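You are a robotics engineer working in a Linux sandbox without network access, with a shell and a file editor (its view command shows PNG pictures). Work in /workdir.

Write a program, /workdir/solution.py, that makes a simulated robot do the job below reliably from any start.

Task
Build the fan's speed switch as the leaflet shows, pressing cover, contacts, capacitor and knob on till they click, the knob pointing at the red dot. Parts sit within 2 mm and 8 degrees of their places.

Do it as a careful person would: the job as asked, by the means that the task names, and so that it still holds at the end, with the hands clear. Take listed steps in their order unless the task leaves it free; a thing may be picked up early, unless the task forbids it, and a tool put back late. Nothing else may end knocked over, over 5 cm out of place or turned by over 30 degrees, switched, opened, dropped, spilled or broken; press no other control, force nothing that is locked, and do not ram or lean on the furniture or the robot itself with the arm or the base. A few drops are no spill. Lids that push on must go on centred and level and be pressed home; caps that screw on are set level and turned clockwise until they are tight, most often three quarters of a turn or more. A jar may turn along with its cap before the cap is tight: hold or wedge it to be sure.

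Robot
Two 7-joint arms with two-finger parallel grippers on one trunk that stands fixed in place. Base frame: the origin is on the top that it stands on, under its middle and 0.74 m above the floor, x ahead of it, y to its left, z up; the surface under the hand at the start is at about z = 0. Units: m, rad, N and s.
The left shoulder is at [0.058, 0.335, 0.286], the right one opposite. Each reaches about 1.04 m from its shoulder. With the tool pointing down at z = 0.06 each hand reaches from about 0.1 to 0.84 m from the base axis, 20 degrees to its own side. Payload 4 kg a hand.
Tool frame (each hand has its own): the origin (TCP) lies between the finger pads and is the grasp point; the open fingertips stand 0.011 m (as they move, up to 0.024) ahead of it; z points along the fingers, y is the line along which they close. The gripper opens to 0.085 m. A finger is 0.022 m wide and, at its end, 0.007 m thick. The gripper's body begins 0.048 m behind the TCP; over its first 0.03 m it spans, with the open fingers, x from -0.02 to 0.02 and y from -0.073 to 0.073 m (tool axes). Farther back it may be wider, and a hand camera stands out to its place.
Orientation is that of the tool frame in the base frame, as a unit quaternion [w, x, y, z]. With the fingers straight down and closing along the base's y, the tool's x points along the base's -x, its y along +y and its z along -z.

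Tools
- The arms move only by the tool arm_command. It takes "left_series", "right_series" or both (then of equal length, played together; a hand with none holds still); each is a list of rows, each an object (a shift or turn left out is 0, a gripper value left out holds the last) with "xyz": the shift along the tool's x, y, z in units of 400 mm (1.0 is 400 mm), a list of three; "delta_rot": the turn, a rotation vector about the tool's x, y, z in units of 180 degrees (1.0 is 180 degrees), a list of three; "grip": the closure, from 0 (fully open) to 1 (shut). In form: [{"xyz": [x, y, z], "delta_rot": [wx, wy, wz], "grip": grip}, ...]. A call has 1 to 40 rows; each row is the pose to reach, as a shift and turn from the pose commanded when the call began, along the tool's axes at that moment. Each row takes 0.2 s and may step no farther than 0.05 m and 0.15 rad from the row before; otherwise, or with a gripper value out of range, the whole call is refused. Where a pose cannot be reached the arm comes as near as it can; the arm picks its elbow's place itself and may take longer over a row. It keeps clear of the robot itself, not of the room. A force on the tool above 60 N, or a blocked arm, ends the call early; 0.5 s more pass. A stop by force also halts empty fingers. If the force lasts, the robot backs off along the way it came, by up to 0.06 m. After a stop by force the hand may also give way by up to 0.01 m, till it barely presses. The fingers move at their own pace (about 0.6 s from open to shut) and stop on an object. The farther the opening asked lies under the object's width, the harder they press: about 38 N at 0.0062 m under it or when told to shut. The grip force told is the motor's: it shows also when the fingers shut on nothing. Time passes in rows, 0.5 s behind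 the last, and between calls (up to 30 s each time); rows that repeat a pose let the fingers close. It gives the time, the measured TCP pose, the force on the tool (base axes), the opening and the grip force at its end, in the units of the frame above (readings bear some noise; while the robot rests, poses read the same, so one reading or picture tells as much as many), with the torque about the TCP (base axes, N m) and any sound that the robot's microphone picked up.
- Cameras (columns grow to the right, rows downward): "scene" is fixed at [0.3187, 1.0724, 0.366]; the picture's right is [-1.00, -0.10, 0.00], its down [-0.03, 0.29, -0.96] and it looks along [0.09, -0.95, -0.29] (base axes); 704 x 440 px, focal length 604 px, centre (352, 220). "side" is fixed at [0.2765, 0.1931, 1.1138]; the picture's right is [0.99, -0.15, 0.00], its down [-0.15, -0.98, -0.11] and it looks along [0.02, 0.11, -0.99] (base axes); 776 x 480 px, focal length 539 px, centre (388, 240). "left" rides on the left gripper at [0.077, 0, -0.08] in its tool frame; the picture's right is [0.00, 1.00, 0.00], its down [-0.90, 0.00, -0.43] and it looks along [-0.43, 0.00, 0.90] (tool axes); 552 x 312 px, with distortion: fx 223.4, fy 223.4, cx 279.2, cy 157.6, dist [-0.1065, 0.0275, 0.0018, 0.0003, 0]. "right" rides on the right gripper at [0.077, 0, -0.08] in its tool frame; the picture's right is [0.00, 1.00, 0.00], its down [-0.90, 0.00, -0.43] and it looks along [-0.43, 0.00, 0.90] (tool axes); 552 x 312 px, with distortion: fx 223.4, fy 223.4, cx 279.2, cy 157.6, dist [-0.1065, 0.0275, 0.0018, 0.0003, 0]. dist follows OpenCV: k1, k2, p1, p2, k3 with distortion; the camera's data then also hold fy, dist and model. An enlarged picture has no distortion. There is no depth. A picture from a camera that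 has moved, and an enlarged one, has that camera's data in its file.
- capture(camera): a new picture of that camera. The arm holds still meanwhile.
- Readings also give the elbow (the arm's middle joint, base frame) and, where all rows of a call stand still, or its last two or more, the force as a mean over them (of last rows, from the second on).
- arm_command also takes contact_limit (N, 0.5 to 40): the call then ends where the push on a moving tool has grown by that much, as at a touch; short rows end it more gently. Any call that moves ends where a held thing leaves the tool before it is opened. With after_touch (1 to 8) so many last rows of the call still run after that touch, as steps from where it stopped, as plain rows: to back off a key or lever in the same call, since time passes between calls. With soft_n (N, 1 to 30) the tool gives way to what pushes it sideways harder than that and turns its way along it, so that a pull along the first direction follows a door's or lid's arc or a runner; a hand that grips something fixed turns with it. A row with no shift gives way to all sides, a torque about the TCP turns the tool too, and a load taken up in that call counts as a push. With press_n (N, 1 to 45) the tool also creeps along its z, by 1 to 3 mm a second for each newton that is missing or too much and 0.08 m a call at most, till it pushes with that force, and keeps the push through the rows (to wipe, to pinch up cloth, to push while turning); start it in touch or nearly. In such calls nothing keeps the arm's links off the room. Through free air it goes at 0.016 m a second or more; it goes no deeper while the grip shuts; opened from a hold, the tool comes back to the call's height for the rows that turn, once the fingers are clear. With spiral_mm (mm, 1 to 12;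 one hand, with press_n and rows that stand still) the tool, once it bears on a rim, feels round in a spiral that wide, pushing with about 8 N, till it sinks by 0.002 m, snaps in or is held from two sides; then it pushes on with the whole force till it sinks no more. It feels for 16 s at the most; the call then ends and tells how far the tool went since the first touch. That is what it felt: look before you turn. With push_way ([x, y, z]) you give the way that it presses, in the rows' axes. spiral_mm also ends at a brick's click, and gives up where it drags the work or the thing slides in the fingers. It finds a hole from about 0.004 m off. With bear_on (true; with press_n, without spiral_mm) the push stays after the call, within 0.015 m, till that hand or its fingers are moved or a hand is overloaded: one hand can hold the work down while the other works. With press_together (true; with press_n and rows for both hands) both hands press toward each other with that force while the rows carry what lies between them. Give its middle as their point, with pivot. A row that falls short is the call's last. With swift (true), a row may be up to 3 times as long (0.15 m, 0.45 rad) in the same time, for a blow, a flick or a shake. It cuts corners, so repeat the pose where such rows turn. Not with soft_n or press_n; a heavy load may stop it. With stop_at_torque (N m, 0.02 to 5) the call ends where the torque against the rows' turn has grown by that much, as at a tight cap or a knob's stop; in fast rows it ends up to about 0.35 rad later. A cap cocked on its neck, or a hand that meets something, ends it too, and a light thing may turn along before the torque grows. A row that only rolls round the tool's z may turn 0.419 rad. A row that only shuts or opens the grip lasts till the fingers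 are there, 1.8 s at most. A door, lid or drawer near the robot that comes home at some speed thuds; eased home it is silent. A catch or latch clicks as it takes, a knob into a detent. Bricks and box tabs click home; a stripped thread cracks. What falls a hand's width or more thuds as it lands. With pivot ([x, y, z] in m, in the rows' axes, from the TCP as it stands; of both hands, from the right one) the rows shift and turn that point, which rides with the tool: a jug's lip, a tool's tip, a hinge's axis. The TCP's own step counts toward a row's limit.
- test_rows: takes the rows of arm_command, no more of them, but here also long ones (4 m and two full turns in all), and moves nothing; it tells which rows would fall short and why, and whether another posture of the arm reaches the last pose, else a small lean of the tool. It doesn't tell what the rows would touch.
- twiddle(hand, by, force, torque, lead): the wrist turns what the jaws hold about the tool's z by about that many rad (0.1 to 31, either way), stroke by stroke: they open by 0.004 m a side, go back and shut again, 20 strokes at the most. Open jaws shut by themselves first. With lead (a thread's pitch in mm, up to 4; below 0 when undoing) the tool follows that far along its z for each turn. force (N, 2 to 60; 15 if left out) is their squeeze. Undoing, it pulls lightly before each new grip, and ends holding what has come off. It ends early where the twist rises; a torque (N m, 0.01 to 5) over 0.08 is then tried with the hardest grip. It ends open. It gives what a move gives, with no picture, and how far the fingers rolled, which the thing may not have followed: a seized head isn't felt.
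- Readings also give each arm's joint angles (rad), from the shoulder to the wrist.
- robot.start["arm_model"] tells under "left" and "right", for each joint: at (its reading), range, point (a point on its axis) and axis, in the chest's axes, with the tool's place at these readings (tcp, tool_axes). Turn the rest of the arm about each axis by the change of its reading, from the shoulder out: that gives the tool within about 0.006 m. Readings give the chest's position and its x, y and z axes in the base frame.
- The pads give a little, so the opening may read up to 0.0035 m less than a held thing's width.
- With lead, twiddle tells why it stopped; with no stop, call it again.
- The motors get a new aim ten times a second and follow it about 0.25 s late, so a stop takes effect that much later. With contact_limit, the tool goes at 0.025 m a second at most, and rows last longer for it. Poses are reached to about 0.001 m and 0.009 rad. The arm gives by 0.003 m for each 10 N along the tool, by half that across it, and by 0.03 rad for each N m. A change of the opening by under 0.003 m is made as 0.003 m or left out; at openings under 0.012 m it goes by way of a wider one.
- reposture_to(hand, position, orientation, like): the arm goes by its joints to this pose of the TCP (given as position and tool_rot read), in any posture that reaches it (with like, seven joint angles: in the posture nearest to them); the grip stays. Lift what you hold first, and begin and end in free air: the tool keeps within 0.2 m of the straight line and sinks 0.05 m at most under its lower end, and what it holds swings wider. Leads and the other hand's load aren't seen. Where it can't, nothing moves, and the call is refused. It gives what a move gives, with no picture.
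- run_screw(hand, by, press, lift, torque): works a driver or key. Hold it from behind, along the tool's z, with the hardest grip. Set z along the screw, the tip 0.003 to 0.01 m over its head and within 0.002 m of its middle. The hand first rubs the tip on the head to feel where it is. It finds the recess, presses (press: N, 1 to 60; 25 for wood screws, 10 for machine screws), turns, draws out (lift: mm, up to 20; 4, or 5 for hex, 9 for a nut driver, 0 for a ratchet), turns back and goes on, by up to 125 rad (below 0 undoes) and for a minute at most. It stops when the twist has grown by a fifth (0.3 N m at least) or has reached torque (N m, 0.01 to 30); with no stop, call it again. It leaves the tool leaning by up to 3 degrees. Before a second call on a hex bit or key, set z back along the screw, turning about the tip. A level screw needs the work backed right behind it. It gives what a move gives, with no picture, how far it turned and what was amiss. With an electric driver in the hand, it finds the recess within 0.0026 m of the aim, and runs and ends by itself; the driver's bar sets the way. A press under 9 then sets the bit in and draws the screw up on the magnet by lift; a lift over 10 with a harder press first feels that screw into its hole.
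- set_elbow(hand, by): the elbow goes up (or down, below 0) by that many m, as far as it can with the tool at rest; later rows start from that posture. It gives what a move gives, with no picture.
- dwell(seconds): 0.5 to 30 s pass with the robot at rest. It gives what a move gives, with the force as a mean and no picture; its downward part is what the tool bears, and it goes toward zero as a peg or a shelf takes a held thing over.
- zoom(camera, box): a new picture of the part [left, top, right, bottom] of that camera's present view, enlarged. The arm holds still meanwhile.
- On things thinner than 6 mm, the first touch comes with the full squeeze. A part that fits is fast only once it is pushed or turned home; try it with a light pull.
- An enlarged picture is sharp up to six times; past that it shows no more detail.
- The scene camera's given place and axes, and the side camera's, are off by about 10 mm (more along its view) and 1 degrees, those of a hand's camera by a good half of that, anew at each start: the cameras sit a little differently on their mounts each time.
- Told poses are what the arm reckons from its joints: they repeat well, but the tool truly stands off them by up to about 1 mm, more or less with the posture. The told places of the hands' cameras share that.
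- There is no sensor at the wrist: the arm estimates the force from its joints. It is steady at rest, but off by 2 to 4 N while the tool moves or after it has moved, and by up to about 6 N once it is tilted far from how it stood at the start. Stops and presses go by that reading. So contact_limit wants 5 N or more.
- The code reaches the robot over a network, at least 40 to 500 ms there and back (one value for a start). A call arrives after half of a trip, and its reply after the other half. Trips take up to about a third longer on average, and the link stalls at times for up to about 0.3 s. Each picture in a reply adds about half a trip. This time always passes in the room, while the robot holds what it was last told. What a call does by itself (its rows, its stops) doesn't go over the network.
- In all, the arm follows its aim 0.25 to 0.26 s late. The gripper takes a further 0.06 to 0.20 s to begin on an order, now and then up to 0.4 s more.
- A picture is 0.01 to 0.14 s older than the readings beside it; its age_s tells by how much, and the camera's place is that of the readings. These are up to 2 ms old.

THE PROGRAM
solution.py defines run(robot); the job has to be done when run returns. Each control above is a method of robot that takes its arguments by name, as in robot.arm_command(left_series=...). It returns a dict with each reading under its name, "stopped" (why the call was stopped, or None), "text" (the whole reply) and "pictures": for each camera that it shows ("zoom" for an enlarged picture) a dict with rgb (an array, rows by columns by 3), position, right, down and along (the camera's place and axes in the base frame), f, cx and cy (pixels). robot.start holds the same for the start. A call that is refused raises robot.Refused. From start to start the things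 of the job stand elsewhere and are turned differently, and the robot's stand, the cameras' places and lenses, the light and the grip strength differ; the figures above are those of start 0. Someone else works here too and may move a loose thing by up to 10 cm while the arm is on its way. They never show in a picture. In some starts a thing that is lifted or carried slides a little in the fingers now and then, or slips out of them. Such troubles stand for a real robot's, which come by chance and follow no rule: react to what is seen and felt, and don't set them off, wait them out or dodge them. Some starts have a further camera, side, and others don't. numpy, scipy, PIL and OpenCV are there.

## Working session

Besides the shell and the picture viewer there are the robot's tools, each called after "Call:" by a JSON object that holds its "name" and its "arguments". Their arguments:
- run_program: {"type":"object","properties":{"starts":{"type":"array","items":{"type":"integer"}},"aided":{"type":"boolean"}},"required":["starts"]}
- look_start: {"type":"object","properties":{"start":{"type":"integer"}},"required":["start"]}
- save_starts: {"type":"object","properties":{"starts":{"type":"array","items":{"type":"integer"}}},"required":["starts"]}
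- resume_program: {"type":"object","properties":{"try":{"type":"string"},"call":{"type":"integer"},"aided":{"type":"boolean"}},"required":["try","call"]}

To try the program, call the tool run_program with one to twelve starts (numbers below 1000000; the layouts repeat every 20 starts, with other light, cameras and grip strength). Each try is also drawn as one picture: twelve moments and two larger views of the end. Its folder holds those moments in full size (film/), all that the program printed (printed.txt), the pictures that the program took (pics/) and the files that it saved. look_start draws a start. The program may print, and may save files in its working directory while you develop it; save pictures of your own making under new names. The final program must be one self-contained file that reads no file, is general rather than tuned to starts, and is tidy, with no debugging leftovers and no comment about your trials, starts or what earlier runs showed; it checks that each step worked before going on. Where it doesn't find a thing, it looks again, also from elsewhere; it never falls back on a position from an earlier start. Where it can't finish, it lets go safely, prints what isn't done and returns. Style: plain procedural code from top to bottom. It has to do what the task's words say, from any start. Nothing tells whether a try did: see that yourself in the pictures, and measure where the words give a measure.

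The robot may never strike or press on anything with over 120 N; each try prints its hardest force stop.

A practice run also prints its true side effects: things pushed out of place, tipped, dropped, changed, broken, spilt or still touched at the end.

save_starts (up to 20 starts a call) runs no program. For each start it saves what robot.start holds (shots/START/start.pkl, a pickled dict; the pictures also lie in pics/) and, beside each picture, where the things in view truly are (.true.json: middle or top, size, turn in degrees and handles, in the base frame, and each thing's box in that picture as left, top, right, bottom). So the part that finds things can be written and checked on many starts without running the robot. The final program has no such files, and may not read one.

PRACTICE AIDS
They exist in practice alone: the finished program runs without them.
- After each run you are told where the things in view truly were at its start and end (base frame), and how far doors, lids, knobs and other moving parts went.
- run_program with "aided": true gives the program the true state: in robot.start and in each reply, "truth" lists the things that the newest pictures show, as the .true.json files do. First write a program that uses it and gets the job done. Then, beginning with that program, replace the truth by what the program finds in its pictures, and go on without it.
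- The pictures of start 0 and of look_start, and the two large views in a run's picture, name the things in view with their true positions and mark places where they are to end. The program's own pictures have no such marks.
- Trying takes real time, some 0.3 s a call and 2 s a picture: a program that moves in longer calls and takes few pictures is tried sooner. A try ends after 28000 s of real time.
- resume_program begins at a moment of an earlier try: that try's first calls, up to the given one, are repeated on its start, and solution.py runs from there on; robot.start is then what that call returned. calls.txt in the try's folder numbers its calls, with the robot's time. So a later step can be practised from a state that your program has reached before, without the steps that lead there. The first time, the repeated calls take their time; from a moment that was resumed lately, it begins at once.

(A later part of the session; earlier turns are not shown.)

```bash
cd /workdir && cat src/p90_fit.py src/p95_run.py dev/debug.py; cat dev/t_reach.py dev/tr.sh dev/res.sh dev/sub.py dev/lib.py
```

```text
# ---------------------------------------------------------------- setting a part in

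def hold_in(view, kind, hold, gap):
    """The held part's pose in a picture and its quality: as it was gripped, unless it has clearly sunk or swung."""
    shape, axes, tool = KINDS[kind]['shape'], abs(hold[:3, :3].T), view['tool']
    T, quality = locate(view, shape, [tool @ hold], grid(0.5 * MM * tool[:3, 0], 0.5 * MM * tool[:3, 1], 0.5 * MM),
                        0.5 * MM, np.r_[0.5 * MM, 0.5 * MM, 0.05 * MM, axes @ (0.02, 0.003, 0.02)], [view['fingers']])
    pad = tool @ pose((0, 0, finger_reach(gap) - 5 * MM))
    guesses = [nudged(pad, (0, 0, 0, 0, pitch, 0)) @ inverse(pad) @ tool @ hold for pitch in np.arange(-10, 11) * 0.03]
    slid, better = locate(view, shape, guesses, grid(0.5 * MM * tool[:3, 1], 4 * MM * UP, 0.6 * MM) - 4 * MM * UP,
                          0.6 * MM, np.r_[0.3 * MM, 0.3 * MM, 1 * MM, axes @ (0.02, 0.03, 0.02)], [view['fingers']])
    change = abs(difference(T, slid))
    has_slid = better > quality + 0.16 and (change[2] > 2.2 * MM or change[3:].max() > 0.08)
    return slid if has_slid else T, max(quality, better)


def sight_held(hand):
    """Measures how the part sits in the fingers."""
    held, kind = now['held'], now['held']['kind']
    view = look_at(hand, corners_of(kind, tool_pose(hand) @ held['hold']), 6 * MM)
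    T, quality = hold_in(view, kind, held['hold'], opening(hand))
    if quality < 0.4:
        raise Trouble('the %s is not to be made out in the fingers' % kind)
    held['hold'] = inverse(view['tool']) @ T


def sight_foot(hand, step, span):
    """Measures the foot round the step's place. Tells whether it still stands about where it did."""
    margin = (25 + 0.6 * max(KINDS[step['kind']]['size'])) * MM
    view = look_at(hand, apply(now['foot'], np.array([step['place'], (0, 0, DECK)]) * MM), margin)
    T, quality = locate(view, FITTINGS, [now['foot']], grid((span, 0, 0), (0, span, 0), 0.6 * MM), 0.6 * MM,
                        (2 * MM, 2 * MM, 1 * MM, 0.002, 0.002, 0.01),
                        [view['fingers'], *held_things(hand), *placed_things(now['foot'])])
    if quality > 0.5:
        now['foot'] = upright(*T[:3, 3], yaw_of(T))
    return quality > 0.5


def tool_for(step, height):
    """The tool's pose that brings the held part to a height (mm) over its place."""
    return raised(now['foot'] @ seat_of(step), height * MM) @ inverse(now['held']['hold'])


def is_guided(hand, step):
    """Whether the held part has gone far enough down, without being pushed aside."""
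    error = (tool_pose(hand) - tool_for(step, step['guided']))[:3, 3]
    return now['snapped'] or (error[2] < 0 and np.linalg.norm(error[:2]) < 3.5 * MM)


def hover(hand, step):
    """Carries the held part to just over its guide, and measures both there."""
    for _ in range(3):
        travel(hand, tool_for(step, step['entry'] + 12))
        if sight_foot(hand, step, 4 * MM):
            if feel_down(hand, tool_for(step, step['entry'] + 5), 10):
                lift_clear(hand)
                sight_held(hand)
                continue
            sight_held(hand)
            if sight_foot(hand, step, 2 * MM):
                return
        find_foot(hand)
    raise Trouble('the %s could not be brought over its place' % step['kind'])


def set_in(hand, step):
    """Lowers the held part onto its place, feeling for it if it catches on the rim, and lets go."""
    hover(hand, step)
    feel_down(hand, tool_for(step, -0.5), 10, 2.5 * MM)
    if not is_guided(hand, step):
        press(hand, 12, -UP, spiral_mm=2.5)
    if not is_guided(hand, step):
        raise Trouble('the %s does not go in' % step['kind'])
    let_go(hand, step['release'] * MM)


def sits_right(hand, step, height):
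    """Whether a picture from where the hand stands shows the part in its place, at most a height (mm) over it.
    If it fits the picture clearly better beside its place or on its guide, that pose is noted."""
    seat, kind = now['foot'] @ seat_of(step), step['kind']
    shape, view = KINDS[kind]['shape'], look_at(hand, corners_of(kind, seat), 8 * MM)
    others = [view['fingers'], (FITTINGS, now['foot']), *placed_things(now['foot'], but=step)]
    T, quality = locate(view, shape, [raised(seat, z * MM) for z in np.arange(0, height + 0.1, 0.7)], np.zeros((1, 3)),
                        0.5 * MM, (0.1 * MM, 0.1 * MM, 1 * MM, 0.02, 0.02, 0.05), others)
    astray, better = locate(view, shape, [raised(seat, z * MM) for z in np.linspace(0, min(step['entry'], 14), 5)],
                            grid(8 * MM * seat[:3, 0], 8 * MM * seat[:3, 1], 0.7 * MM), 0.7 * MM,
                            (1 * MM, 1 * MM, 1 * MM, 0.02, 0.02, 0.05), others)
    (here, depth), (there, _) = [project(view, corners_of(kind, P)) for P in (T, astray)]
    if better > max(0.55, quality + 0.1) and (np.linalg.norm(there - here, axis=1) * depth).mean() / view['f'] > 1.2 * MM:
        now['astray'] = astray
        return False
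    error = abs(difference(seat, T))
    return quality > 0.42 and error[:2].max() < 1.5 * MM and error[2] < (height + 2) * MM and error[3:].max() < 0.12


def look_from(step, dislike):
    """Takes the working hand's camera to another side of the step's place, and measures the foot from there."""
    hand = now['hand']
    go_over(hand, apply(now['foot'], seat_of(step)[:3, 3]), 0.1, FULL_OPENING, dislike)
    if not sight_foot(hand, step, 4 * MM):
        find_foot(hand)
        sight_foot(hand, step, 4 * MM)


def is_in_place(step, height):
    """Whether the part is seen in its place, from one side or from two more. The bar shows that only from its side."""
    hand, headings, now['astray'] = now['hand'], [], None
    if step['kind'] == 'latch bar':
        look_from(step, lambda heading: abs(np.cos(heading - yaw_of(now['foot']))))
    while not sits_right(hand, step, height):
        if len(headings) == 2:
            return False
        headings.append(heading_of(now['aim'][hand]))
        look_from(step, elsewhere(*headings))
    return True


def thumbs_on(step, heading, pitch):
    """The tool with its fingertips on the middle of the part's top, in the foot's axes."""
    T = tips_at(KINDS[step['kind']]['size'][2] * MM, heading, pitch, step['thumbs'] * MM)
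    return seat_of(step) @ shifted(T, 7 * MM * np.sign(T[2, 0].round(2)) * T[:3, 0] * (1, 1, 0))


def press_home(step):
    """Presses on the part's top with the fingertips, harder and harder, till it snaps in. False if no part is there."""
    options = []
    for heading in FRONT_AND_BACK if step['thumbs'] else FRONT_AND_BACK + SIDES:
        for pitch in PITCHES if heading in FRONT_AND_BACK else (0,):
            T = now['foot'] @ thumbs_on(step, heading, pitch)
            options += ways_to([T], 60 * abs(pitch) + effort(now['hand'], now['aim'][now['hand']], T),
                               thumbs=thumbs_on(step, heading, pitch))
    option = choose(options, 'press the %s home' % step['kind'])
    hand = option['hand']
    travel(hand, now['foot'] @ option['thumbs'], step['thumbs'] * MM)
    if not sight_foot(hand, step, 4 * MM):
        find_foot(hand)
        raise Trouble('the foot is not where it was')
    if not feel_down(hand, raised(now['foot'] @ option['thumbs'], -8 * MM), 7, 3.5 * MM):
        return False
    for force in (16, 26, 36, 45):
        if not now['snapped']:
            press(hand, force, -give(hand))
    if not now['snapped']:
        send(hand, [shifted(now['aim'][hand], -give(hand) * (55 - load(hand)))] * 4, touching=True)
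    lift_clear(hand)
    if not now['snapped']:
        raise Trouble('the %s does not snap in' % step['kind'])
    return True


# ---------------------------------------------------------------- the job

def clear_hand():
    """Lifts the working hand, and puts back what it still holds. What it has lost is looked for under it."""
    hand = now['hand']
    for action in (lift_clear, put_back):
        if now['held'] and not holds(hand):
            now['held'] = None
            now['unseen'].insert(0, tool_pose(hand)[:3, 3])
        if now['held'] or action is lift_clear:
            action(hand)


def do_step(step):
    """Fetches the step's part, sets it in and presses it home; where something goes wrong, looks and tries anew."""
    kind, snaps = step['kind'], 'thumbs' in step
    tried, standing, now['snapped'] = [], False, False
    for _ in range(7):
        try:
            clear_hand()
            if not standing:
                part = find_part(kind)
                if part is None:
                    break
                pick_up(part, step, tried)
                set_in(now['hand'], step)
                standing = True
            if snaps and now['snapped']:
                return
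            if is_in_place(step, step['guided'] if snaps else 0) and (not snaps or press_home(step)):
                return
            standing = False
            now['unseen'].insert(0, apply(now['foot'], seat_of(step)[:3, 3]))
            if now['astray'] is not None:
                now['loose'].append(dict(kind=kind, pose=now['astray'], score=1.0))
            raise Trouble('the %s is not in its place' % kind)
        except Trouble as trouble:
            print('Trying again: %s.' % trouble)
    raise Trouble('the %s could not be found or fitted' % kind)


def parts_amiss():
    """Looks the finished switch over, from a height that leaves the hand clear of it. Names what doesn't sit right."""
    hand = now['hand']
    go_over(hand, now['foot'][:3, 3], 0.15, FULL_OPENING)
    sight_foot(hand, STEPS[-1], 4 * MM)
    return [step['kind'] for step in STEPS if step['kind'] not in ('latch bar', 'spring') and not is_in_place(step, 0)]


def withdraw():
    """Leaves the work with empty fingers. What can't be put back is set down under the hand."""
    hand = now['hand']
    try:
        clear_hand()
    except Trouble:
        if now['held']:
            feel_down(hand, raised(now['aim'][hand], hanging(hand) - now['aim'][hand][2, 3]), 8)
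            let_go(hand, 8 * MM)


def run(robot):
    begin(robot)
    try:
        set_out(robot)
        for step in STEPS[len(now['placed']):]:
            do_step(step)
            now['placed'].append(step)
        amiss = parts_amiss()
        print('Not seen in place at the end: %s.' % ', '.join(amiss) if amiss else 'The speed switch is built.')
    except Trouble as trouble:
        missing = [step['kind'] for step in STEPS if step not in now['placed']]
        print('Stopped: %s. Not done: %s.' % (trouble, ', '.join(missing) or 'the last look'))
        if now['hand']:
            withdraw()


# ======== development logging
import pickle, time as _time, traceback
LOG=[]
def log(*a):
    with open('trace.txt','a') as f: print(*a,file=f)
np.set_printoptions(suppress=True,linewidth=220,precision=3)
def mm(v): return np.round(np.asarray(v)*1e3,1)
def keep(view,shape=None,T=None,q=0,others=(),tag='',**k):
    v={a:b for a,b in view.items() if a not in('tones','rgb','fingers')}; v['jpg']=cv2.imencode('.webp',view['rgb'],[cv2.IMWRITE_WEBP_QUALITY,96])[1]; v['opening']=opening(now['hand']) if now.get('hand') else 0
    name=lambda s:next((n for n,K in KINDS.items() if K['shape'] is s),'FITTINGS' if s is FITTINGS else 'FOOT' if s is FOOT else None)
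    LOG.append(dict(view=v,shape=(name(shape) or 'FOOT') if shape is not None else None,T=T,q=q,others=[(name(s),P) for s,P in others if name(s)],tag=tag,truth=now.get('truth'),**k)); return len(LOG)-1
def caller(n=2):
    import sys
    return sys._getframe(n).f_code.co_name
_send=send
def send(hand,poses,gap=None,touching=False,**o):
    s=_send(hand,poses,gap,touching,**o); r=now['reading']; o.pop('push_way',0)
    log('    send',hand[0],caller(3),len(poses),'' if gap is None else 'gap %.4f'%gap,o or '','to',mm(poses[-1][:3,3]),'err',mm(tool_pose(hand)[:3,3]-poses[-1][:3,3]),'F',r[hand+'_ft_force'],'op',r[hand+'_opening'],'el',np.round(r[hand+'_elbow'],3),'%.2f'%elbow_aside(hand),'q7',r[hand+'_joint angles'][6],[l[:170] for l in r['text'].split('\n') if not l.startswith(('left','right','chest','time'))] or '','t',r['time'])
    return s
_locate=locate
def locate(view,shape,guesses,shifts,step,spread,others=(),**k):
    t=_time.time(); T,q=_locate(view,shape,guesses,shifts,step,spread,others,**k)
    if caller() not in QUIET:
        i=keep(view,shape,T,q,others,caller(),guess=guesses[0]); log('  locate#%d'%i,caller(),LOG[i]['shape'],'q %.2f'%q,'d',mm(difference(guesses[0],T)),'%.1fs'%(_time.time()-t))
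    return T,q
QUIET=('parts_in','fit_patch')
_mosaic=mosaic
def mosaic(hand,centre,half):
    v=_mosaic(hand,centre,half); log('  mosaic#%d'%keep(v,tag='mosaic',foot=now['foot'],bench=now['bench'],placed=list(now['placed'])),mm(centre)); return v
_solve=solve_mount
def solve_mount(hand,s):
    r=_solve(hand,s); log('  mount',hand,len(s),'rms %.2f'%r,mm(difference(CAMERA_MOUNT,now['mount'][hand])),'foot',mm(now['foot'][:3,3]),round(np.degrees(yaw_of(now['foot'])),2)); return r
_reach=reachable
def reachable(hand,*g):
    r=_reach(hand,*g)
    if not r: log('  unreachable',hand,caller(),[(np.round(T[:3,3]*1e3).astype(int).tolist(),round(np.degrees(heading_of(T))),np.round(lean_of(T),2).tolist()) for T in g],now.get('why','')[28:125])
    return r
_parts_in=parts_in
def parts_in(view):
    t=_time.time(); r=_parts_in(view); log('  parts',[(p['kind'],mm(p['pose'][:3,3]).tolist(),round(np.degrees(yaw_of(p['pose']))),round(float(p['score']),2)) for p in r],'%.1fs'%(_time.time()-t))
    log('  odd truth',[(t['name'],t['centre'],t['foot_top_z'],t['yaw'],t['tilt']) for t in now.get('truth') or [] if t['tilt']>3 and 'leaf' not in t['name']]); return r
_choose=choose
def choose(*a):
    t=_time.time(); o=_choose(*a); log('  choose',caller(),o['hand'],'cost %.1f gap %.0f'%(o['cost'],o.get('gap',0)*1e3),'lean',np.round(lean_of(o['poses'][0]),2),'rolls',np.round([wrist_roll(o['hand'],T) for T in o['poses']],2),'%.1fs'%(_time.time()-t)); return o
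_do=do_step
def do_step(step):
    log('=====',len(now['placed']),step['kind'],'t',now['reading']['time'],'call',CALLS[0])
    pickle.dump({k:({a:b for a,b in v.items() if a!='pictures'} if k=='reading' else v) for k,v in now.items() if k!='robot'},open('state%d.pkl'%len(now['placed']),'wb'))
    return _do(step)
CALLS=[0]
RESUME=None
_begin,_set_out=begin,set_out
def begin(robot):
    if not RESUME: return _begin(robot)
    now.clear(); now.update(pickle.load(open(RESUME,'rb')),robot=robot)
def set_out(robot):
    if not RESUME: _set_out(robot)
_ft=find_trays
def find_trays(h):
    a=yaw_of(now['bench']); _ft(h); log('  trays',np.round(now['trays'],3)[:,:2].tolist(),'bench %.0f -> %.0f'%(np.degrees(a),np.degrees(yaw_of(now['bench']))))
_dot=find_red_dot
def find_red_dot(s):
    a=_dot(s); log('  dot %.1f'%np.degrees(a)); return a
_out=is_guided
def is_guided(hand,step):
    h=_out(hand,step); log('  out',mm(difference(now['foot']@seat_of(step),tool_pose(hand)@now['held']['hold'])),h,now['snapped']); return h
def true_of(kind,near):
    c=[t for t in now.get('truth') or [] if kind.split()[0] in t['name']]
    return min(c,key=lambda t:np.linalg.norm(t['centre']-near)) if c else None
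_held=sight_held
def sight_held(hand):
    H=now['held']['hold']; kind=now['held']['kind']
    try: _held(hand)
    finally:
        c=apply(tool_pose(hand)@H,(0,0,KINDS[kind]['size'][2]/2*MM)); t=true_of(kind,c)
        log('  hold',mm(now['held']['hold'][:3,3]-H[:3,3]),mm(turn_of(now['held']['hold']@inverse(H))),*(('TRUE',mm(tool_pose(hand)[:3,:3].T@(t['centre']-c)),t['tilt']) if t else ()))
_sits=sits_right
def sits_right(hand,step,h):
    r=_sits(hand,step,h); S=now['foot']@seat_of(step); t=true_of(step['kind'],S[:3,3]); log('  sits',r,*(('TRUE',mm(S[:3,:3].T@(t['centre']-S[:3,3])),t['foot_top_z'],t['tilt']) if t else ())); return r
class Spy:
    def __init__(s,r): s.r=r; s.start=r.start; s.Refused=r.Refused
    def __getattr__(s,n):
        f=getattr(s.r,n)
        def g(**k):
            CALLS[0]+=1
            try: x=f(**k)
            except s.r.Refused as e: log('  REFUSED',n,e); raise
            if n=='test_rows': now['why']=x['text'][:170]
            if n in('reposture_to','set_elbow'): log('  ',n,k.get('by',''),x[k['hand']+'_joint angles'],x[k['hand']+'_elbow'],x['stopped'],x['time'])
            if 'truth' in x and n in('zoom','capture'): now['truth']=x['truth']
            if n in('zoom','capture','test_rows') and 'heard' in x['text']: log('  HEARD in',n,[l for l in x['text'].split('\n') if 'heard' in l])
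            return x
        return g
_Trouble=Trouble
class Trouble(_Trouble):
    def __init__(s,*a): super().__init__(*a); log('!!! TROUBLE',caller(),*a)
_run=run
def run(robot):
    t=_time.time()
    try: _run(Spy(robot))
    except Exception: log(traceback.format_exc()); raise
    finally:
        pickle.dump(LOG,open('log.pkl','wb')); log('real %.0f s'%(_time.time()-t))
exec(open('/workdir/dev/lib.py').read())
class R: pass
for s in eval(sys.argv[1]):
    r=R(); r.start=start(s); begin(r)
    f=[t for k in (s,s+100) for t in things(k) if 'foot' in t['name']][0]
    now['foot']=upright(*f['centre'][:2],0,np.radians(f['yaw'])); now['dot']=-np.pi/2
    P=true_parts(s); now['loose']=[dict(kind=k,pose=T,score=1) for k,T in P]
    bar=[T for k,T in P if k=='latch bar']
    now['bench']=upright(*f['centre'][:2],0,yaw_of(bar[0]) if bar else np.radians(f['yaw']))
    if np.cos(yaw_of(now['bench'])-yaw_of(now['foot']))<0: now['bench']=nudged(now['bench'],(0,0,0,0,0,np.pi))
    print(np.degrees(yaw_of(now['bench'])).round(),end=' ')
    now['hand']=min(HANDS,key=lambda h:depth_on_bench(now['base'][h])); out=[]
    for step in STEPS:
        part=best_known(step['kind'],0)
        if part is None: out.append('?'); continue
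        o=sorted(grip_options(part,step,[]),key=lambda o:o['cost'])
        if not o: out.append('NONE')
        else: out.append('%s%d/%.0f'%(o[0]['hand'][0],round(np.linalg.norm(lean_of(o[0]['poses'][0]))/.11),o[0]['cost'])); now['hand']=o[0]['hand']; out[-1]+=''.join('^%.0f'%(x*1e3) for x in [max(near_shelf(upright_elbow(o[0]['hand'],T)) for T in o[0]['poses'])] if x>0)
        forget(part); now['placed'].append(step)
    print(s,f['centre'][:2],f['yaw'],' '.join(out))
#!/bin/bash
# tr.sh run [from] [to] : compact trace
f=$(ls -d /workdir/runs/$1*/ | head -1)trace.txt
if [ -n "$2" ]; then awk -v a="===== $2 " -v b="===== ${3:-$(($2+1))} " 'index($0,a)==1{p=1} index($0,b)==1{p=0} p' $f; else cat $f; fi | sed -E 's/ el \[[^]]*\] [0-9.]+ q7 [-0-9.]+//; s/ +/ /g; s/\[ /[/g; s/ \]/]/g; s/stopped in row ([0-9]+) \([a-z]+ hand\): the force on the tool changed by as much[^]]*/TOUCH row \1/; s/\{.contact_limit.: ([0-9]+)\}/cl\1/'
#!/bin/bash
# res.sh rundir step : build for resume, print call
cd /workdir; dev/b.sh; echo "RESUME='/workdir/runs/$1/state$2.pkl'" >> solution.py; grep "===== $2 " runs/$1/trace.txt
def sub(f,a,b):
    f='/workdir/src/'+f if not f.startswith('/') else f
    s=open(f).read(); assert s.count(a)==1,(f,a,s.count(a)); open(f,'w').write(s.replace(a,b))
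def between(f,a,b,new):
    f='/workdir/src/'+f if not f.startswith('/') else f
    s=open(f).read(); i=s.index(a); j=s.index(b,i) if b else len(s); open(f,'w').write(s[:i]+new+s[j:])
import glob,pickle,sys,time
sys.path.insert(0,'/workdir/dev')
for _f in sorted(glob.glob('/workdir/src/p*.py')): exec(compile(open(_f).read(),_f,'exec'))
from truths import things,start
np.set_printoptions(precision=3,suppress=True,linewidth=200)
def draw(view,shape,T,others=(),k=1,img=None,col=(0,255,255),count=600):
    if img is None: img=cv2.resize(view['rgb'][...,::-1],None,fx=k,fy=k,interpolation=cv2.INTER_CUBIC)
    pts=edge_points(view,shape,T,others,count)
    for u in project(view,apply(T,pts['at']))[0]:
        cv2.circle(img,tuple(np.round(((u+.5)*k-.5)*16).astype(int)),9,col,-1,cv2.LINE_AA,4)
    return img
def tile(ims,cols,name='/workdir/dev/m.png'):
    h=max(i.shape[0] for i in ims); w=max(i.shape[1] for i in ims)
    ims=[np.pad(i,((0,h-i.shape[0]),(0,w-i.shape[1]),(0,0))) for i in ims]
    while len(ims)%cols: ims.append(np.zeros_like(ims[0]))
    cv2.imwrite(name,np.vstack([np.hstack(ims[i:i+cols]) for i in range(0,len(ims),cols)]))
def label(im,t):
    im=np.ascontiguousarray(im); cv2.putText(im,str(t),(3,12),0,0.45,(255,0,255),1); return im
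def retone(v):
    v['tones']=cv2.GaussianBlur(v['rgb'].astype(np.float32),(0,0),0.7); return v
def load(run):
    L=pickle.load(open(sorted(glob.glob(f'/workdir/runs/{run}/log.pkl') or glob.glob(f'/workdir/runs/{run}*/log.pkl'))[0],'rb'))
    sh=lambda n:FITTINGS if n=='FITTINGS' else FOOT if n=='FOOT' else KINDS[n]['shape']
    for l in L:
        v=l['view']; v['rgb']=cv2.imdecode(v['jpg'],1); retone(v); v['fingers']=(finger_shape(v['opening'],.4),v['tool'])
        l['name']=l['shape']; l['shape']=sh(l['shape']) if l['shape'] else None; l['others']=[v['fingers']]+[(sh(n),P) for n,P in l['others']]
    return L
NAMES={'blue switch key':'blue key','red switch key':'red key','white switch key':'white key','yellow switch key':'yellow key','capacitor':'capacitor','contact block':'contact','key spring':'spring','latch bar':'latch bar','switch cover':'cover','timer knob':'knob'}
def true_parts(s):
    out=[]
    for k in (s%20,s%20+100,s%20+220,s%20+340):
        for t in things(k):
            if t['name'] in NAMES and not any(np.linalg.norm(T[:2,3]-t['centre'][:2])<.01 for _,T in out): out.append((NAMES[t['name']],upright(*t['centre'][:2],TRAY_FLOOR,np.radians(t['yaw']))))
    return out
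def mosaics(pat='01[46]_*'):
    import os
    for d in sorted(glob.glob('/workdir/runs/'+pat)):
        run=os.path.basename(d)
        for i,l in enumerate(load(run)):
            if l['tag']=='mosaic': yield run,i,l
def each(pat,*tags):
    import os
    sh=lambda n:FITTINGS if n=='FITTINGS' else FOOT if n=='FOOT' else KINDS[n]['shape']
    for d in sorted(sum([glob.glob('/workdir/runs/'+p+'/log.pkl') for p in pat.split()],[])):
        run=d.split('/')[-2]
        for i,l in enumerate(pickle.load(open(d,'rb'))):
            if l['tag'] not in tags: continue
            l=dict(l); v=l['view']=dict(l['view']); v['rgb']=cv2.imdecode(v['jpg'],1); retone(v); v['fingers']=(finger_shape(v['opening'],.4),v['tool'])
            l['name']=l['shape']; l['shape']=sh(l['shape']) if l['shape'] else None; l['others']=[v['fingers']]+[(sh(n),P) for n,P in l['others']]
            yield run,i,l
def tru(l):
    k=l['name']; c=apply(l['T'],(0,0,KINDS[k]['size'][2]/2*MM))
    ts=[t for t in l['truth'] or [] if NAMES.get(t['name'])==k]
    return min(ts,key=lambda t:np.linalg.norm(t['centre']-c)) if ts else None
```

```bash
cd /workdir && cat src/p20_mesh.py src/p30_parts.py src/p40_fit.py src/p45_search.py src/p47_colour.py
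```

```text
# ---------------------------------------------------------------- shapes

def oblong(width, depth, z, radius=0.0, x=0.0, y=0.0, slope=0.0):
    """A level (or sloping) rectangle, with round corners if a radius is given."""
    points = []
    for corner, (sx, sy) in enumerate(((1, 1), (-1, 1), (-1, -1), (1, -1))):
        for a in np.pi / 2 * (corner + np.linspace(0, 1, 5 if radius else 1)):
            v = sy * (depth / 2 - radius) + radius * np.sin(a)
            points.append((x + sx * (width / 2 - radius) + radius * np.cos(a), y + v, z + slope * v))
    return np.array(points)


def circle(radius, z, x=0.0, y=0.0, corners=32):
    a = np.arange(corners) * 2 * np.pi / corners
    return np.stack([x + radius * np.cos(a), y + radius * np.sin(a), np.full(corners, z)], 1)


def solid(*rings, sharp=0.6):
    """The closed surface through a stack of rings: its triangles, and its edges with their faces' normals."""
    a = np.array(rings) * MM
    b = np.roll(a, -1, axis=1)
    sides = unit(np.cross(b[1:] - a[:-1], a[1:] - b[:-1]))
    caps = [np.broadcast_to(sign * unit(np.cross(a[i], b[i]).sum(0)), a[:1].shape) for i, sign in ((0, -1), (-1, 1))]
    faces = np.concatenate([caps[0], sides, caps[1]])
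    edges = np.concatenate([np.stack([a, b], 2), np.stack([a[:-1], a[1:]], 2)]).reshape(-1, 2, 3)
    normals = np.concatenate([np.stack([faces[:-1], faces[1:]], 2),
                              np.stack([sides, np.roll(sides, 1, axis=1)], 2)]).reshape(-1, 2, 3)
    hubs = np.broadcast_to(a.mean(1, keepdims=True), a.shape)
    triangles = np.concatenate([np.stack([a[:-1], b[:-1], b[1:]], 2), np.stack([a[:-1], b[1:], a[1:]], 2),
                                np.stack([hubs[:1], b[:1], a[:1]], 2), np.stack([hubs[-1:], a[-1:], b[-1:]], 2)])
    creases = 0.6 * ((normals[:, 0] * normals[:, 1]).sum(1) < np.cos(sharp))
    return {'triangles': triangles.reshape(-1, 3, 3), 'edges': edges, 'normals': normals, 'creases': creases}


def box(width, depth, bottom, top, x=0.0, y=0.0):
    return solid(oblong(width, depth, bottom, x=x, y=y), oblong(width, depth, top, x=x, y=y))


def marking(outline):
    """An outline drawn on a face that looks up."""
    a = np.array(outline) * MM
    return {'triangles': np.zeros((0, 3, 3)), 'edges': np.stack([a, np.roll(a, -1, axis=0)], 1),
            'normals': np.tile(UP, (len(a), 2, 1)), 'creases': np.ones(len(a))}


def joined(*pieces):
    return {key: np.concatenate([piece[key] for piece in pieces]) for key in pieces[0]}




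def moved(shape, T):
    return {**shape, 'triangles': apply(T, shape['triangles']), 'edges': apply(T, shape['edges']),
            'normals': shape['normals'] @ T[:3, :3].T}
def socket(width, depth, x, y, height, wall, lead):
    rims = ((wall, 0), (wall, height), (lead, height), (0, height - 1.25), (0, 0))
    return solid(*[oblong(width + 2 * out, depth + 2 * out, DECK + z, x=x, y=y) for out, z in rims])


def foot_fittings():
    """What stands on the fan foot: posts, latch channel, sockets, the knob's shaft and its dial."""
    posts = [solid(oblong(4, 8, DECK, x=x, y=POST_Y), oblong(4, 8, POST_TOP - 1.4, x=x, y=POST_Y),
                   oblong(1.2, 5.2, POST_TOP, x=x, y=POST_Y)) for x in POST_X]
    contacts = [socket(12.5, 14.5, x, 11, 7, 2.3, 1.3) for x in POST_X[1:]]
    shaft = solid(*[circle(r, z, *DIAL, corners=16) for r, z in ((3, DECK), (3, 35.7), (1.8, 36.9))])
    ticks = [marking(oblong(4.5, 0.9, DECK, x=23) @ turn((0, 0, k * np.pi / 6)).T + (*DIAL, 0)) for k in range(12)]
    return joined(*posts, socket(104.6, 10.6, 0, -21, 4, 2.1, 2.1), *contacts, socket(38.6, 20.6, -56, 49, 8, 2.5, 1.3),
                  shaft, *ticks)


def foot_outline():
    outline = oblong(188, 161, DECK, 21)
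    outline[:, 0] *= 1 + outline[:, 1] / 2100
    return marking(outline)


def key_shape(dots):
    rims = ((0, 3), (0.1, 22.4), (0.5, 23.9), (1.6, 25), (3.1, 25.4))
    body = solid(*[oblong(15.9 - 2 * inset, 25.1 - 2 * inset, z, 4.9 - inset) for inset, z in rims], sharp=0.7)
    marks = [circle(1.85, 25.4, y=5.2 * (i - (dots - 1) / 2), corners=16) for i in range(dots)]
    marks = marks or [circle(3.6, 25.4, corners=16), circle(2.55, 25.4, corners=16)]
    return joined(solid(oblong(20, 29, 0, 3), oblong(20, 29, 3, 3)), body, *map(marking, marks))


def finger_reach(opening):
    """How far the fingertips stand ahead of the TCP."""
    return np.sqrt(0.0575 ** 2 - (opening / 2 - 0.0055) ** 2) - 0.033


def finger_shape(opening, grown=0.0):
    tip, gap = finger_reach(opening) / MM, opening / MM / 2
    pieces = []
    for side in (-1, 1):
        pad = ((22, 37.3), (22, 4), (19.6, 1.2), (14, 0))
        pieces.append(solid(*[oblong(w + 2 * grown, 6.6 + 2 * grown, tip - z + grown, y=side * (gap + 3.3))
                              for w, z in pad]))
        back = ((14, 22, 70), (14, 12, 32), (12, 7.2, 26), (12, 7.1, 8.4), (12, 4.9, 4.8))
        pieces.append(solid(*[oblong(w + 2 * grown, t + 2 * grown, tip - z + grown, y=side * (gap + 6.6 + t / 2))
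                              for w, t, z in back]))
    return joined(*pieces)


DECK, POST_TOP, POST_X, POST_Y, DIAL = 24.0, 50.0, (-39, -13, 13, 39), -45.0, (58.0, 51.0)
TRAY_FLOOR, TRAY_DISTANCE = 3.5 * MM, 0.24
ON_GROUND = (3 * MM, 3 * MM, 0.3 * MM, 0.001, 0.001, 0.05)
COLOURS = {'teal': (189, 14, 0.45, 1), 'green': (108, 52, 0.09, 0.4)}
TINTS = {'green': (0, 0), 'grey': (0.11, 0.1), 'cream': (0.16, -0.05), 'wood': (0.31, -0.12), 'brown': (0.45, -0.2),
         'red': (0.9, 0), 'yellow': (0.32, -0.8), 'blue': (-0.15, 0.55), 'teal': (-0.7, 0.2)}
FRONT_AND_BACK, SIDES, ALL_ROUND = (0, np.pi), (np.pi / 2, -np.pi / 2), np.arange(12) * np.pi / 6
PITCHES = np.arange(-5, 6) * 0.11
FITTINGS = foot_fittings()
FOOT = joined(FITTINGS, foot_outline())

# size: of the part; grips: the tool's headings at which it can be held, and width: its width there;
# tip: height of the fingertips over its underside; period: the turn after which it looks the same.
KINDS = {
    'latch bar': dict(tints='grey dark', size=(104, 10, 16), grips=FRONT_AND_BACK, width=2.4, tip=6.0, period=np.pi, shape=joined(
        box(104, 10, 0, 2), box(104, 2.3, 2, 10.2), *[box(13, 2.3, 10.2, 15.9, x=x) for x in POST_X])),
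    'spring': dict(tints='grey dark', size=(12, 12, 13), grips=FRONT_AND_BACK, width=12, tip=4.0, period=0, shape=solid(
        circle(6.05, 0.8), circle(6.05, 12), circle(5, 12), circle(5, 0.8))),
    'cover': dict(tints='grey', size=(120, 57, 20), grips=FRONT_AND_BACK, width=57, tip=9.5, period=2 * np.pi, shape=joined(
        solid(oblong(120, 57, 0, 4), oblong(120, 57, 19.8, 4)),
        *[marking(oblong(17.2, 26.2, 19.8, 4, x=x, y=-8)) for x in POST_X])),
    'contact': dict(tints='brown yellow', size=(12, 14, 24), grips=SIDES, width=12, tip=10.0, period=np.pi, shape=joined(
        box(12, 14, 0, 15.6), box(7, 0.9, 15.6, 23.5, y=3.5), box(7, 0.9, 15.6, 23.5, y=-3.5))),
    'capacitor': dict(tints='grey dark', size=(38, 20, 29), grips=FRONT_AND_BACK, width=20, tip=13.0, period=np.pi, shape=box(38.1, 20.1, 0, 27.8)),
    'knob': dict(tints='cream glare', size=(32, 32, 19), grips=ALL_ROUND, width=31.5, tip=5.0, period=2 * np.pi, shape=joined(
        solid(circle(15.7, 0), circle(15.6, 17.2), circle(14.05, 18.7), sharp=0.5),
        marking(oblong(2.7, 12, 18.7, y=-7)))),
}
KEYS = ('red key', 'white key', 'yellow key', 'blue key')
KINDS.update({name: dict(tints=tint, size=(20, 29, 25), grips=FRONT_AND_BACK, width=25, tip=10.0, period=np.pi, shape=key_shape(dots))
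              for dots, (name, tint) in enumerate(zip(KEYS, ('red', 'grey', 'yellow', 'blue')))})

# The leaflet's steps. place: on the foot; entry: the height over it at which the part meets its guide, and guided: at
# which it can be let go; release: how far the fingers have room to open; thumbs: their gap for pressing it home.
STEPS = [dict(kind='latch bar', place=(0, -21, DECK), entry=4, guided=1.4, release=6),
         *[dict(kind='spring', place=(x, POST_Y, DECK), entry=26, guided=17, release=4) for x in POST_X],
         *[dict(kind=key, place=(x, POST_Y, DECK + 13), entry=13, guided=5, release=6) for key, x in zip(KEYS, POST_X)],
         dict(kind='cover', place=(0, -37, DECK), entry=38, guided=5, release=6, thumbs=47),
         *[dict(kind='contact', place=(x, 11, DECK), entry=7, guided=3.6, release=3.2, thumbs=0) for x in POST_X[1:]],
         dict(kind='capacitor', place=(-56, 49, DECK), entry=8, guided=6.4, release=6, thumbs=0),
         dict(kind='knob', place=(*DIAL, DECK), entry=13, guided=6, release=6, thumbs=0)]
# ---------------------------------------------------------------- fitting shapes to pictures

def view_of(picture, camera):
    """A picture without distortion, prepared for edge finding, seen from the pose camera."""
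    rgb = picture['rgb']
    f, centre = picture['f'], np.array([picture['cx'], picture['cy']]) - 0.5
    if picture.get('dist') is not None:
        K = np.array([[f, 0, centre[0]], [0, picture.get('fy', f), centre[1]], [0, 0, 1]])
        square = np.array([[f, 0, centre[0]], [0, f, centre[1]], [0, 0, 1]])
        rgb = cv2.undistort(rgb, K, np.array(picture['dist'], float), None, square)
    tones = cv2.GaussianBlur(rgb.astype(np.float32), (0, 0), 0.7)
    return {'rgb': rgb, 'tones': tones, 'f': f, 'centre': centre, 'camera': camera,
            'size': np.array(rgb.shape[1::-1])}


def project(view, points):
    """Pixels and depths of points given in the base frame."""
    q = apply(inverse(view['camera']), points)
    depth = np.maximum(q[..., 2], 1e-3)
    return view['centre'] + view['f'] * q[..., :2] / depth[..., None], depth


def on_plane(view, pixels, z):
    """Where the rays through these pixels meet the level z."""
    xy = (np.asarray(pixels, float) - view['centre']) / view['f']
    rays = np.concatenate([xy, np.ones_like(xy[..., :1])], -1) @ view['camera'][:3, :3].T
    origin = view['camera'][:3, 3]
    return origin + rays * ((z - origin[2]) / np.minimum(rays[..., 2:], -1e-6))


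def in_picture(view, pixels, margin=3):
    return ((pixels >= margin) & (pixels <= view['size'] - 1 - margin)).all(-1)


def hidden(view, points, things):
    """Which points lie behind one of the things, each a shape with its pose."""
    pixels, depth = project(view, points)
    covered = np.zeros(len(points), bool)
    if not len(points):
        return covered
    spots = np.c_[pixels, np.ones(len(pixels))].T
    for shape, T in things:
        corners, depths = project(view, apply(T, shape['triangles']))
        u, v = corners[:, 1] - corners[:, 0], corners[:, 2] - corners[:, 0]
        keep = ((u[:, 0] * v[:, 1] - u[:, 1] * v[:, 0] < -0.05) & (depths.min(1) > 0.01)
                & (corners.max(1) > pixels.min(0)).all(1) & (corners.min(1) < pixels.max(0)).all(1))
        if keep.any():
            frames = np.concatenate([corners[keep], np.ones((keep.sum(), 3, 1))], 2).transpose(0, 2, 1)
            shares = np.linalg.inv(frames) @ spots
            nearness = (shares / depths[keep][:, :, None]).sum(1)
            covered |= ((shares.min(1) > -1e-6) & (nearness * (depth - 0.4 * MM) > 1)).any(0)
    return covered


def balanced(weights, directions):
    """The weights, with more for edges of a rare direction: they alone fix a long part along its length."""
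    common = ((directions @ directions.T) ** 2) ** 4 @ weights
    fair = weights / (common + 0.05 * weights.sum()) ** 0.8
    return fair * weights.sum() / max(fair.sum(), 1e-9)


def edge_points(view, shape, T, others=(), count=400):
    """Points along the shape's visible edges, in its own frame: place, direction and weight."""
    eye = apply(inverse(T), view['camera'][:3, 3])
    edges = shape['edges']
    facing = ((eye - edges.mean(1))[:, None] * shape['normals']).sum(2) > 0
    weights = np.where(facing[:, 0] != facing[:, 1], 1.0, shape['creases'] * facing[:, 0])
    ends = project(view, apply(T, edges))[0]
    keep = (weights > 0) & (ends.max(1) > 0).all(1) & (ends.min(1) < view['size']).all(1)
    index = np.flatnonzero(keep)
    lengths = np.minimum(np.linalg.norm(ends[index, 1] - ends[index, 0], axis=1), view['size'][0])
    reach = np.r_[0, np.cumsum(lengths)]
    spacing = max(reach[-1] / count, 2.0)
    stations = np.arange(spacing / 2, reach[-1], spacing)
    which = np.searchsorted(reach, stations) - 1
    share, index = (stations - reach[which]) / lengths[which], index[which]
    along = edges[index, 1] - edges[index, 0]
    points = edges[index, 0] + share[:, None] * along
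    world = apply(T, points)
    seen = in_picture(view, project(view, world)[0]) & ~hidden(view, world, [(shape, T), *others])
    ends, weights = ends[index[seen]], weights[index[seen]]
    return {'at': points[seen], 'along': unit(along[seen]), 'weight': balanced(weights, unit(ends[:, 1] - ends[:, 0]))}


def image_edges(view, points, T):
    """Pixels of the edge points, and the unit normals of the edges there."""
    pixels = project(view, apply(T, points['at']))[0]
    along = unit(project(view, apply(T, points['at'] + 1e-4 * points['along']))[0] - pixels)
    return pixels, np.stack([-along[:, 1], along[:, 0]], 1)


def match_edges(view, pixels, normals, reach):
    """For each point, the offset in pixels to the best edge across it, and that edge's strength (0 to 1)."""
    steps = np.arange(-np.ceil(reach) - 2, np.ceil(reach) + 2.1, 0.5)
    tangents = np.stack([normals[:, 1], -normals[:, 0]], 1)
    line = pixels[:, None] + steps[None, :, None] * normals[:, None]
    profile = 0
    for side in (-1.5, 0, 1.5):
        spots = (line + side * tangents[:, None]).astype(np.float32)
        profile = profile + cv2.remap(view['tones'], spots, None, cv2.INTER_LINEAR, None, cv2.BORDER_REPLICATE) / 3
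    slope = np.linalg.norm(profile[:, 2:] - profile[:, :-2], axis=2)
    before, here, after = slope[:, :-2], slope[:, 1:-1], slope[:, 2:]
    offsets = steps[2:-2] + 0.25 * (before - after) / np.minimum(before - 2 * here + after, -1e-9)
    contrast = here / (profile[:, 2:-2].mean(2) + 40)
    strength = np.where((here >= before) & (here > after), contrast ** 2 / (contrast ** 2 + 0.05 ** 2), 0)
    liking = strength * contrast ** 0.25 * np.exp(-0.5 * (np.clip(offsets, -99, 99) / (0.6 * reach)) ** 2)
    best = np.arange(len(pixels)), liking.argmax(1)
    return np.clip(offsets[best], -reach - 2, reach + 2), strength[best]


def edge_rates(view, points, T, normals):
    """How far each edge point moves across its edge, in pixels, for each of the six nudges of T."""
    M = inverse(view['camera']) @ T
    q = apply(M, points['at'])
    across = np.c_[normals, -(normals * q[:, :2]).sum(1) / q[:, 2]] * (view['f'] / q[:, 2:]) @ M[:3, :3]
    return np.c_[across, np.cross(points['at'], across)]


def refine(view, shape, T, prior, spread, others=(), reaches=(6, 4, 3, 2, 2, 1.5, 1.5), count=500):
    """Fits T to the picture's edges, held to the pose prior by the six spreads. Gives the pose and its quality."""
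    firmness = np.diag(1 / np.square(spread))
    quality = 0.0
    for i, reach in enumerate(reaches):
        if i % 3 == 0:
            points = edge_points(view, shape, T, others, count)
            if len(points['at']) < 12:
                return T, 0.0
        pixels, normals = image_edges(view, points, T)
        offsets, strength = match_edges(view, pixels, normals, reach)
        rates = edge_rates(view, points, T, normals)
        error, step = difference(prior, T), np.zeros(6)
        for _ in range(4):
            misfit = (offsets - rates @ step) / (0.5 * reach)
            weights = points['weight'] * strength / (1 + misfit ** 2) ** 2 * 60 / len(offsets)
            weighted = rates.T * weights
            step = np.linalg.solve(weighted @ rates + firmness, weighted @ offsets - firmness @ error)
        T = nudged(T, step)
        agree = strength * np.exp(-0.5 * ((offsets - rates @ step) / 1.2) ** 2)
        quality = float((points['weight'] * agree).sum() / points['weight'].sum())
    return T, quality


def edge_field(view, cell):
    """The picture's edges on a grid of cell pixels: strength as length, twice the direction as angle."""
    small = cv2.resize(view['tones'], None, fx=1 / cell, fy=1 / cell, interpolation=cv2.INTER_AREA)
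    gx, gy = cv2.Sobel(small, -1, 1, 0, scale=0.125), cv2.Sobel(small, -1, 0, 1, scale=0.125)
    xx, xy, yy = (gx * gx).sum(2), (gx * gy).sum(2), (gy * gy).sum(2)
    contrast = np.sqrt(xx + yy) / (small.mean(2) + 40)
    field = np.dstack([xx - yy, 2 * xy]) * (contrast / (contrast + 0.08) / (xx + yy + 1e-6))[..., None]
    field = np.pad(cv2.GaussianBlur(field, (0, 0), 0.5), ((1, 1), (1, 1), (0, 0)))
    return np.ascontiguousarray(field, np.float32).view(np.complex64)[..., 0]


def search(view, shape, guesses, shifts, step, others, best, count=200):
    """Tries each guessed pose at each shift (spaced by step). Gives the best distinct poses."""
    depth = project(view, guesses[0][:3, 3] + shifts.mean(0))[1]
    cell = max(1.0, 0.8 * step * view['f'] / depth)
    field = edge_field(view, cell)
    back = inverse(view['camera'])
    moves = (shifts @ back[:3, :3].T).astype(np.float32)
    scores = np.zeros((len(guesses), len(shifts)))
    for i, T in enumerate(guesses):
        points = edge_points(view, shape, T, others, count)
        if len(points['at']) < 12:
            continue
        normals = image_edges(view, points, T)[1]
        wanted = (points['weight'] * (normals[:, 0] - 1j * normals[:, 1]) ** 2).astype(np.complex64)
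        q = apply(back @ T, points['at']).astype(np.float32)
        scale = np.float32(view['f'] / cell) / (q[:, 2] + moves[:, 2:])
        u, v = [np.clip((q[:, k] + moves[:, k:k + 1]) * scale + np.float32((view['centre'][k] + 0.5) / cell + 1),
                        0, field.shape[1 - k] - 1).astype(np.int32) for k in (0, 1)]
        scores[i] = (field[v, u] @ wanted).real / points['weight'].sum()
    corners = shape['edges'][::max(1, len(shape['edges']) // 20), 0]
    found = []
    for flat in np.argsort(-scores, axis=None)[:3000]:
        i, k = divmod(flat, len(shifts))
        T = shifted(guesses[i], shifts[k])
        spots = apply(T, corners)
        if all(np.linalg.norm(spots - other, axis=1).max() > 2.5 * step for _, other in found):
            found.append((T, spots))
            if len(found) == best:
                break
    return [T for T, _ in found]


def grid(first, second, step):
    """Shifts over the rectangle that two vectors and their opposites span."""
    a, b = [np.linspace(-1, 1, 2 * int(np.ceil(np.linalg.norm(v) / step)) + 1) for v in (first, second)]
    return (a[:, None, None] * np.array(first) + b[:, None] * np.array(second)).reshape(-1, 3)


def fits_of(view, shape, guesses, shifts, step, spread, others=(), best=4):
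    """The few poses that fit the picture best among the guesses and shifts, each with its quality."""
    first = np.clip(1.3 * step * view['f'] / project(view, guesses[0][:3, 3])[1], 3, 12)
    return [refine(view, shape, T, T, spread, others, np.geomspace(first, 1.5, 6))
            for T in search(view, shape, guesses, shifts, step, others, best)]


def locate(view, shape, guesses, shifts, step, spread, others=()):
    return max(fits_of(view, shape, guesses, shifts, step, spread, others), key=lambda fit: fit[1])


# ---------------------------------------------------------------- colours

def hsv_of(rgb):
    """Hue in degrees, saturation and value."""
    rgb = np.asarray(rgb, np.float32)
    return np.moveaxis(cv2.cvtColor(rgb.reshape(-1, 1, 3) / 255, cv2.COLOR_RGB2HSV).reshape(rgb.shape), -1, 0)


def colour_is(name, rgb):
    hue, saturation, value = hsv_of(rgb)
    middle, half, least, most = COLOURS[name]
    return (abs((hue - middle + 180) % 360 - 180) <= half) & (saturation >= least) & (saturation <= most) & (value > 0.1)


def tray_tone(view):
    """The trays' colour in this picture, as logarithms; None if it shows too little of them."""
    green = colour_is('green', view['tones'])
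    return np.log(np.median(view['tones'][green], 0) + 4) if green.mean() > 0.04 else None


def tint_masks(view):
    """For each tint, the pixels of a mosaic that have it. Taken against the trays' colour, tints bear no cast."""
    tones = cv2.GaussianBlur(view['tones'], (0, 0), 1)
    logs = np.log(tones + 4) - view['tray tone']
    red, blue = logs[..., 0] - logs[..., 1], logs[..., 2] - logs[..., 1]
    nearest = np.argmin([np.hypot(red - a, blue - b) for a, b in TINTS.values()], 0)
    masks = {name: nearest == i for i, name in enumerate(TINTS)}
    masks['brown'] |= masks['wood'] & (share_within(masks['wood'], 30) < 0.3)
    masks['dark'] = tones[..., 1] < 0.42 * cv2.medianBlur(view['rgb'][..., 1].copy(), 121)
    masks['glare'] = tones.max(2) > 245
    return masks


def silhouette(view, things):
    mask = np.zeros(view['rgb'].shape[:2], np.uint8)
    for shape, T in things:
        pixels, depths = project(view, apply(T, shape['triangles']))
        for corners in np.clip(pixels[depths.min(1) > 0.01], -9999, 9999).round().astype(np.int32):
            cv2.fillConvexPoly(mask, corners, 1)
    return mask > 0


def distance_to(mask):
    return cv2.distanceTransform((~mask).astype(np.uint8), cv2.DIST_L2, 3)


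def colours_at(view, points):
    """The picture's colours at a grid of points; black where it doesn't show them."""
    pixels, depth = project(view, points)
    pixels = np.where(depth[..., None] > 0.01, np.clip(pixels, -9, 9999), -9).astype(np.float32)
    return cv2.remap(view['tones'], pixels, None, cv2.INTER_LINEAR)


def level_grid(centre, half, cell, z):
    steps = np.arange(-round(half / cell), round(half / cell) + 1) * cell
    x, y = np.meshgrid(centre[0] + steps, centre[1] + steps, indexing='ij')
    return np.dstack([x, y, np.full_like(x, z)])


def share_within(mask, radius):
    """For each cell, the share of the cells within the radius that the mask holds."""
    disc = cv2.getStructuringElement(cv2.MORPH_ELLIPSE, (2 * round(radius) + 1,) * 2).astype(np.float32)
    return cv2.filter2D(mask.astype(np.float32), -1, disc / disc.sum(), borderType=cv2.BORDER_CONSTANT)


def rough_foot(views):
    """Where the pictures show the teal foot between its two trays, roughly, and how sure that is (0 to 3)."""
    cell = 0.01
    floor = level_grid((0.2, 0), 0.8, cell, 0.015)
    colours = [colours_at(view, floor) for view in views]
    teal, green = [np.max([share_within(colour_is(name, rgb), 0.085 / cell) for rgb in colours], 0)
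                   for name in ('teal', 'green')]
    best = 0.0, None
    for yaw in np.arange(0, np.pi, np.pi / 60):
        x, y = TRAY_DISTANCE / cell * np.array([np.cos(yaw), np.sin(yaw)])
        trays = [cv2.warpAffine(green, np.array([[1, 0, side * y], [0, 1, side * x]]), green.shape) for side in (-1, 1)]
        score = teal * (1 + sum(trays))
        if score.max() > best[0]:
            x, y, _ = floor[np.unravel_index(score.argmax(), score.shape)]
            faces_robot = np.cos(yaw) * y - np.sin(yaw) * x > 0
            best = score.max(), upright(x, y, 0, yaw if faces_robot else yaw - np.pi)
    return best
```

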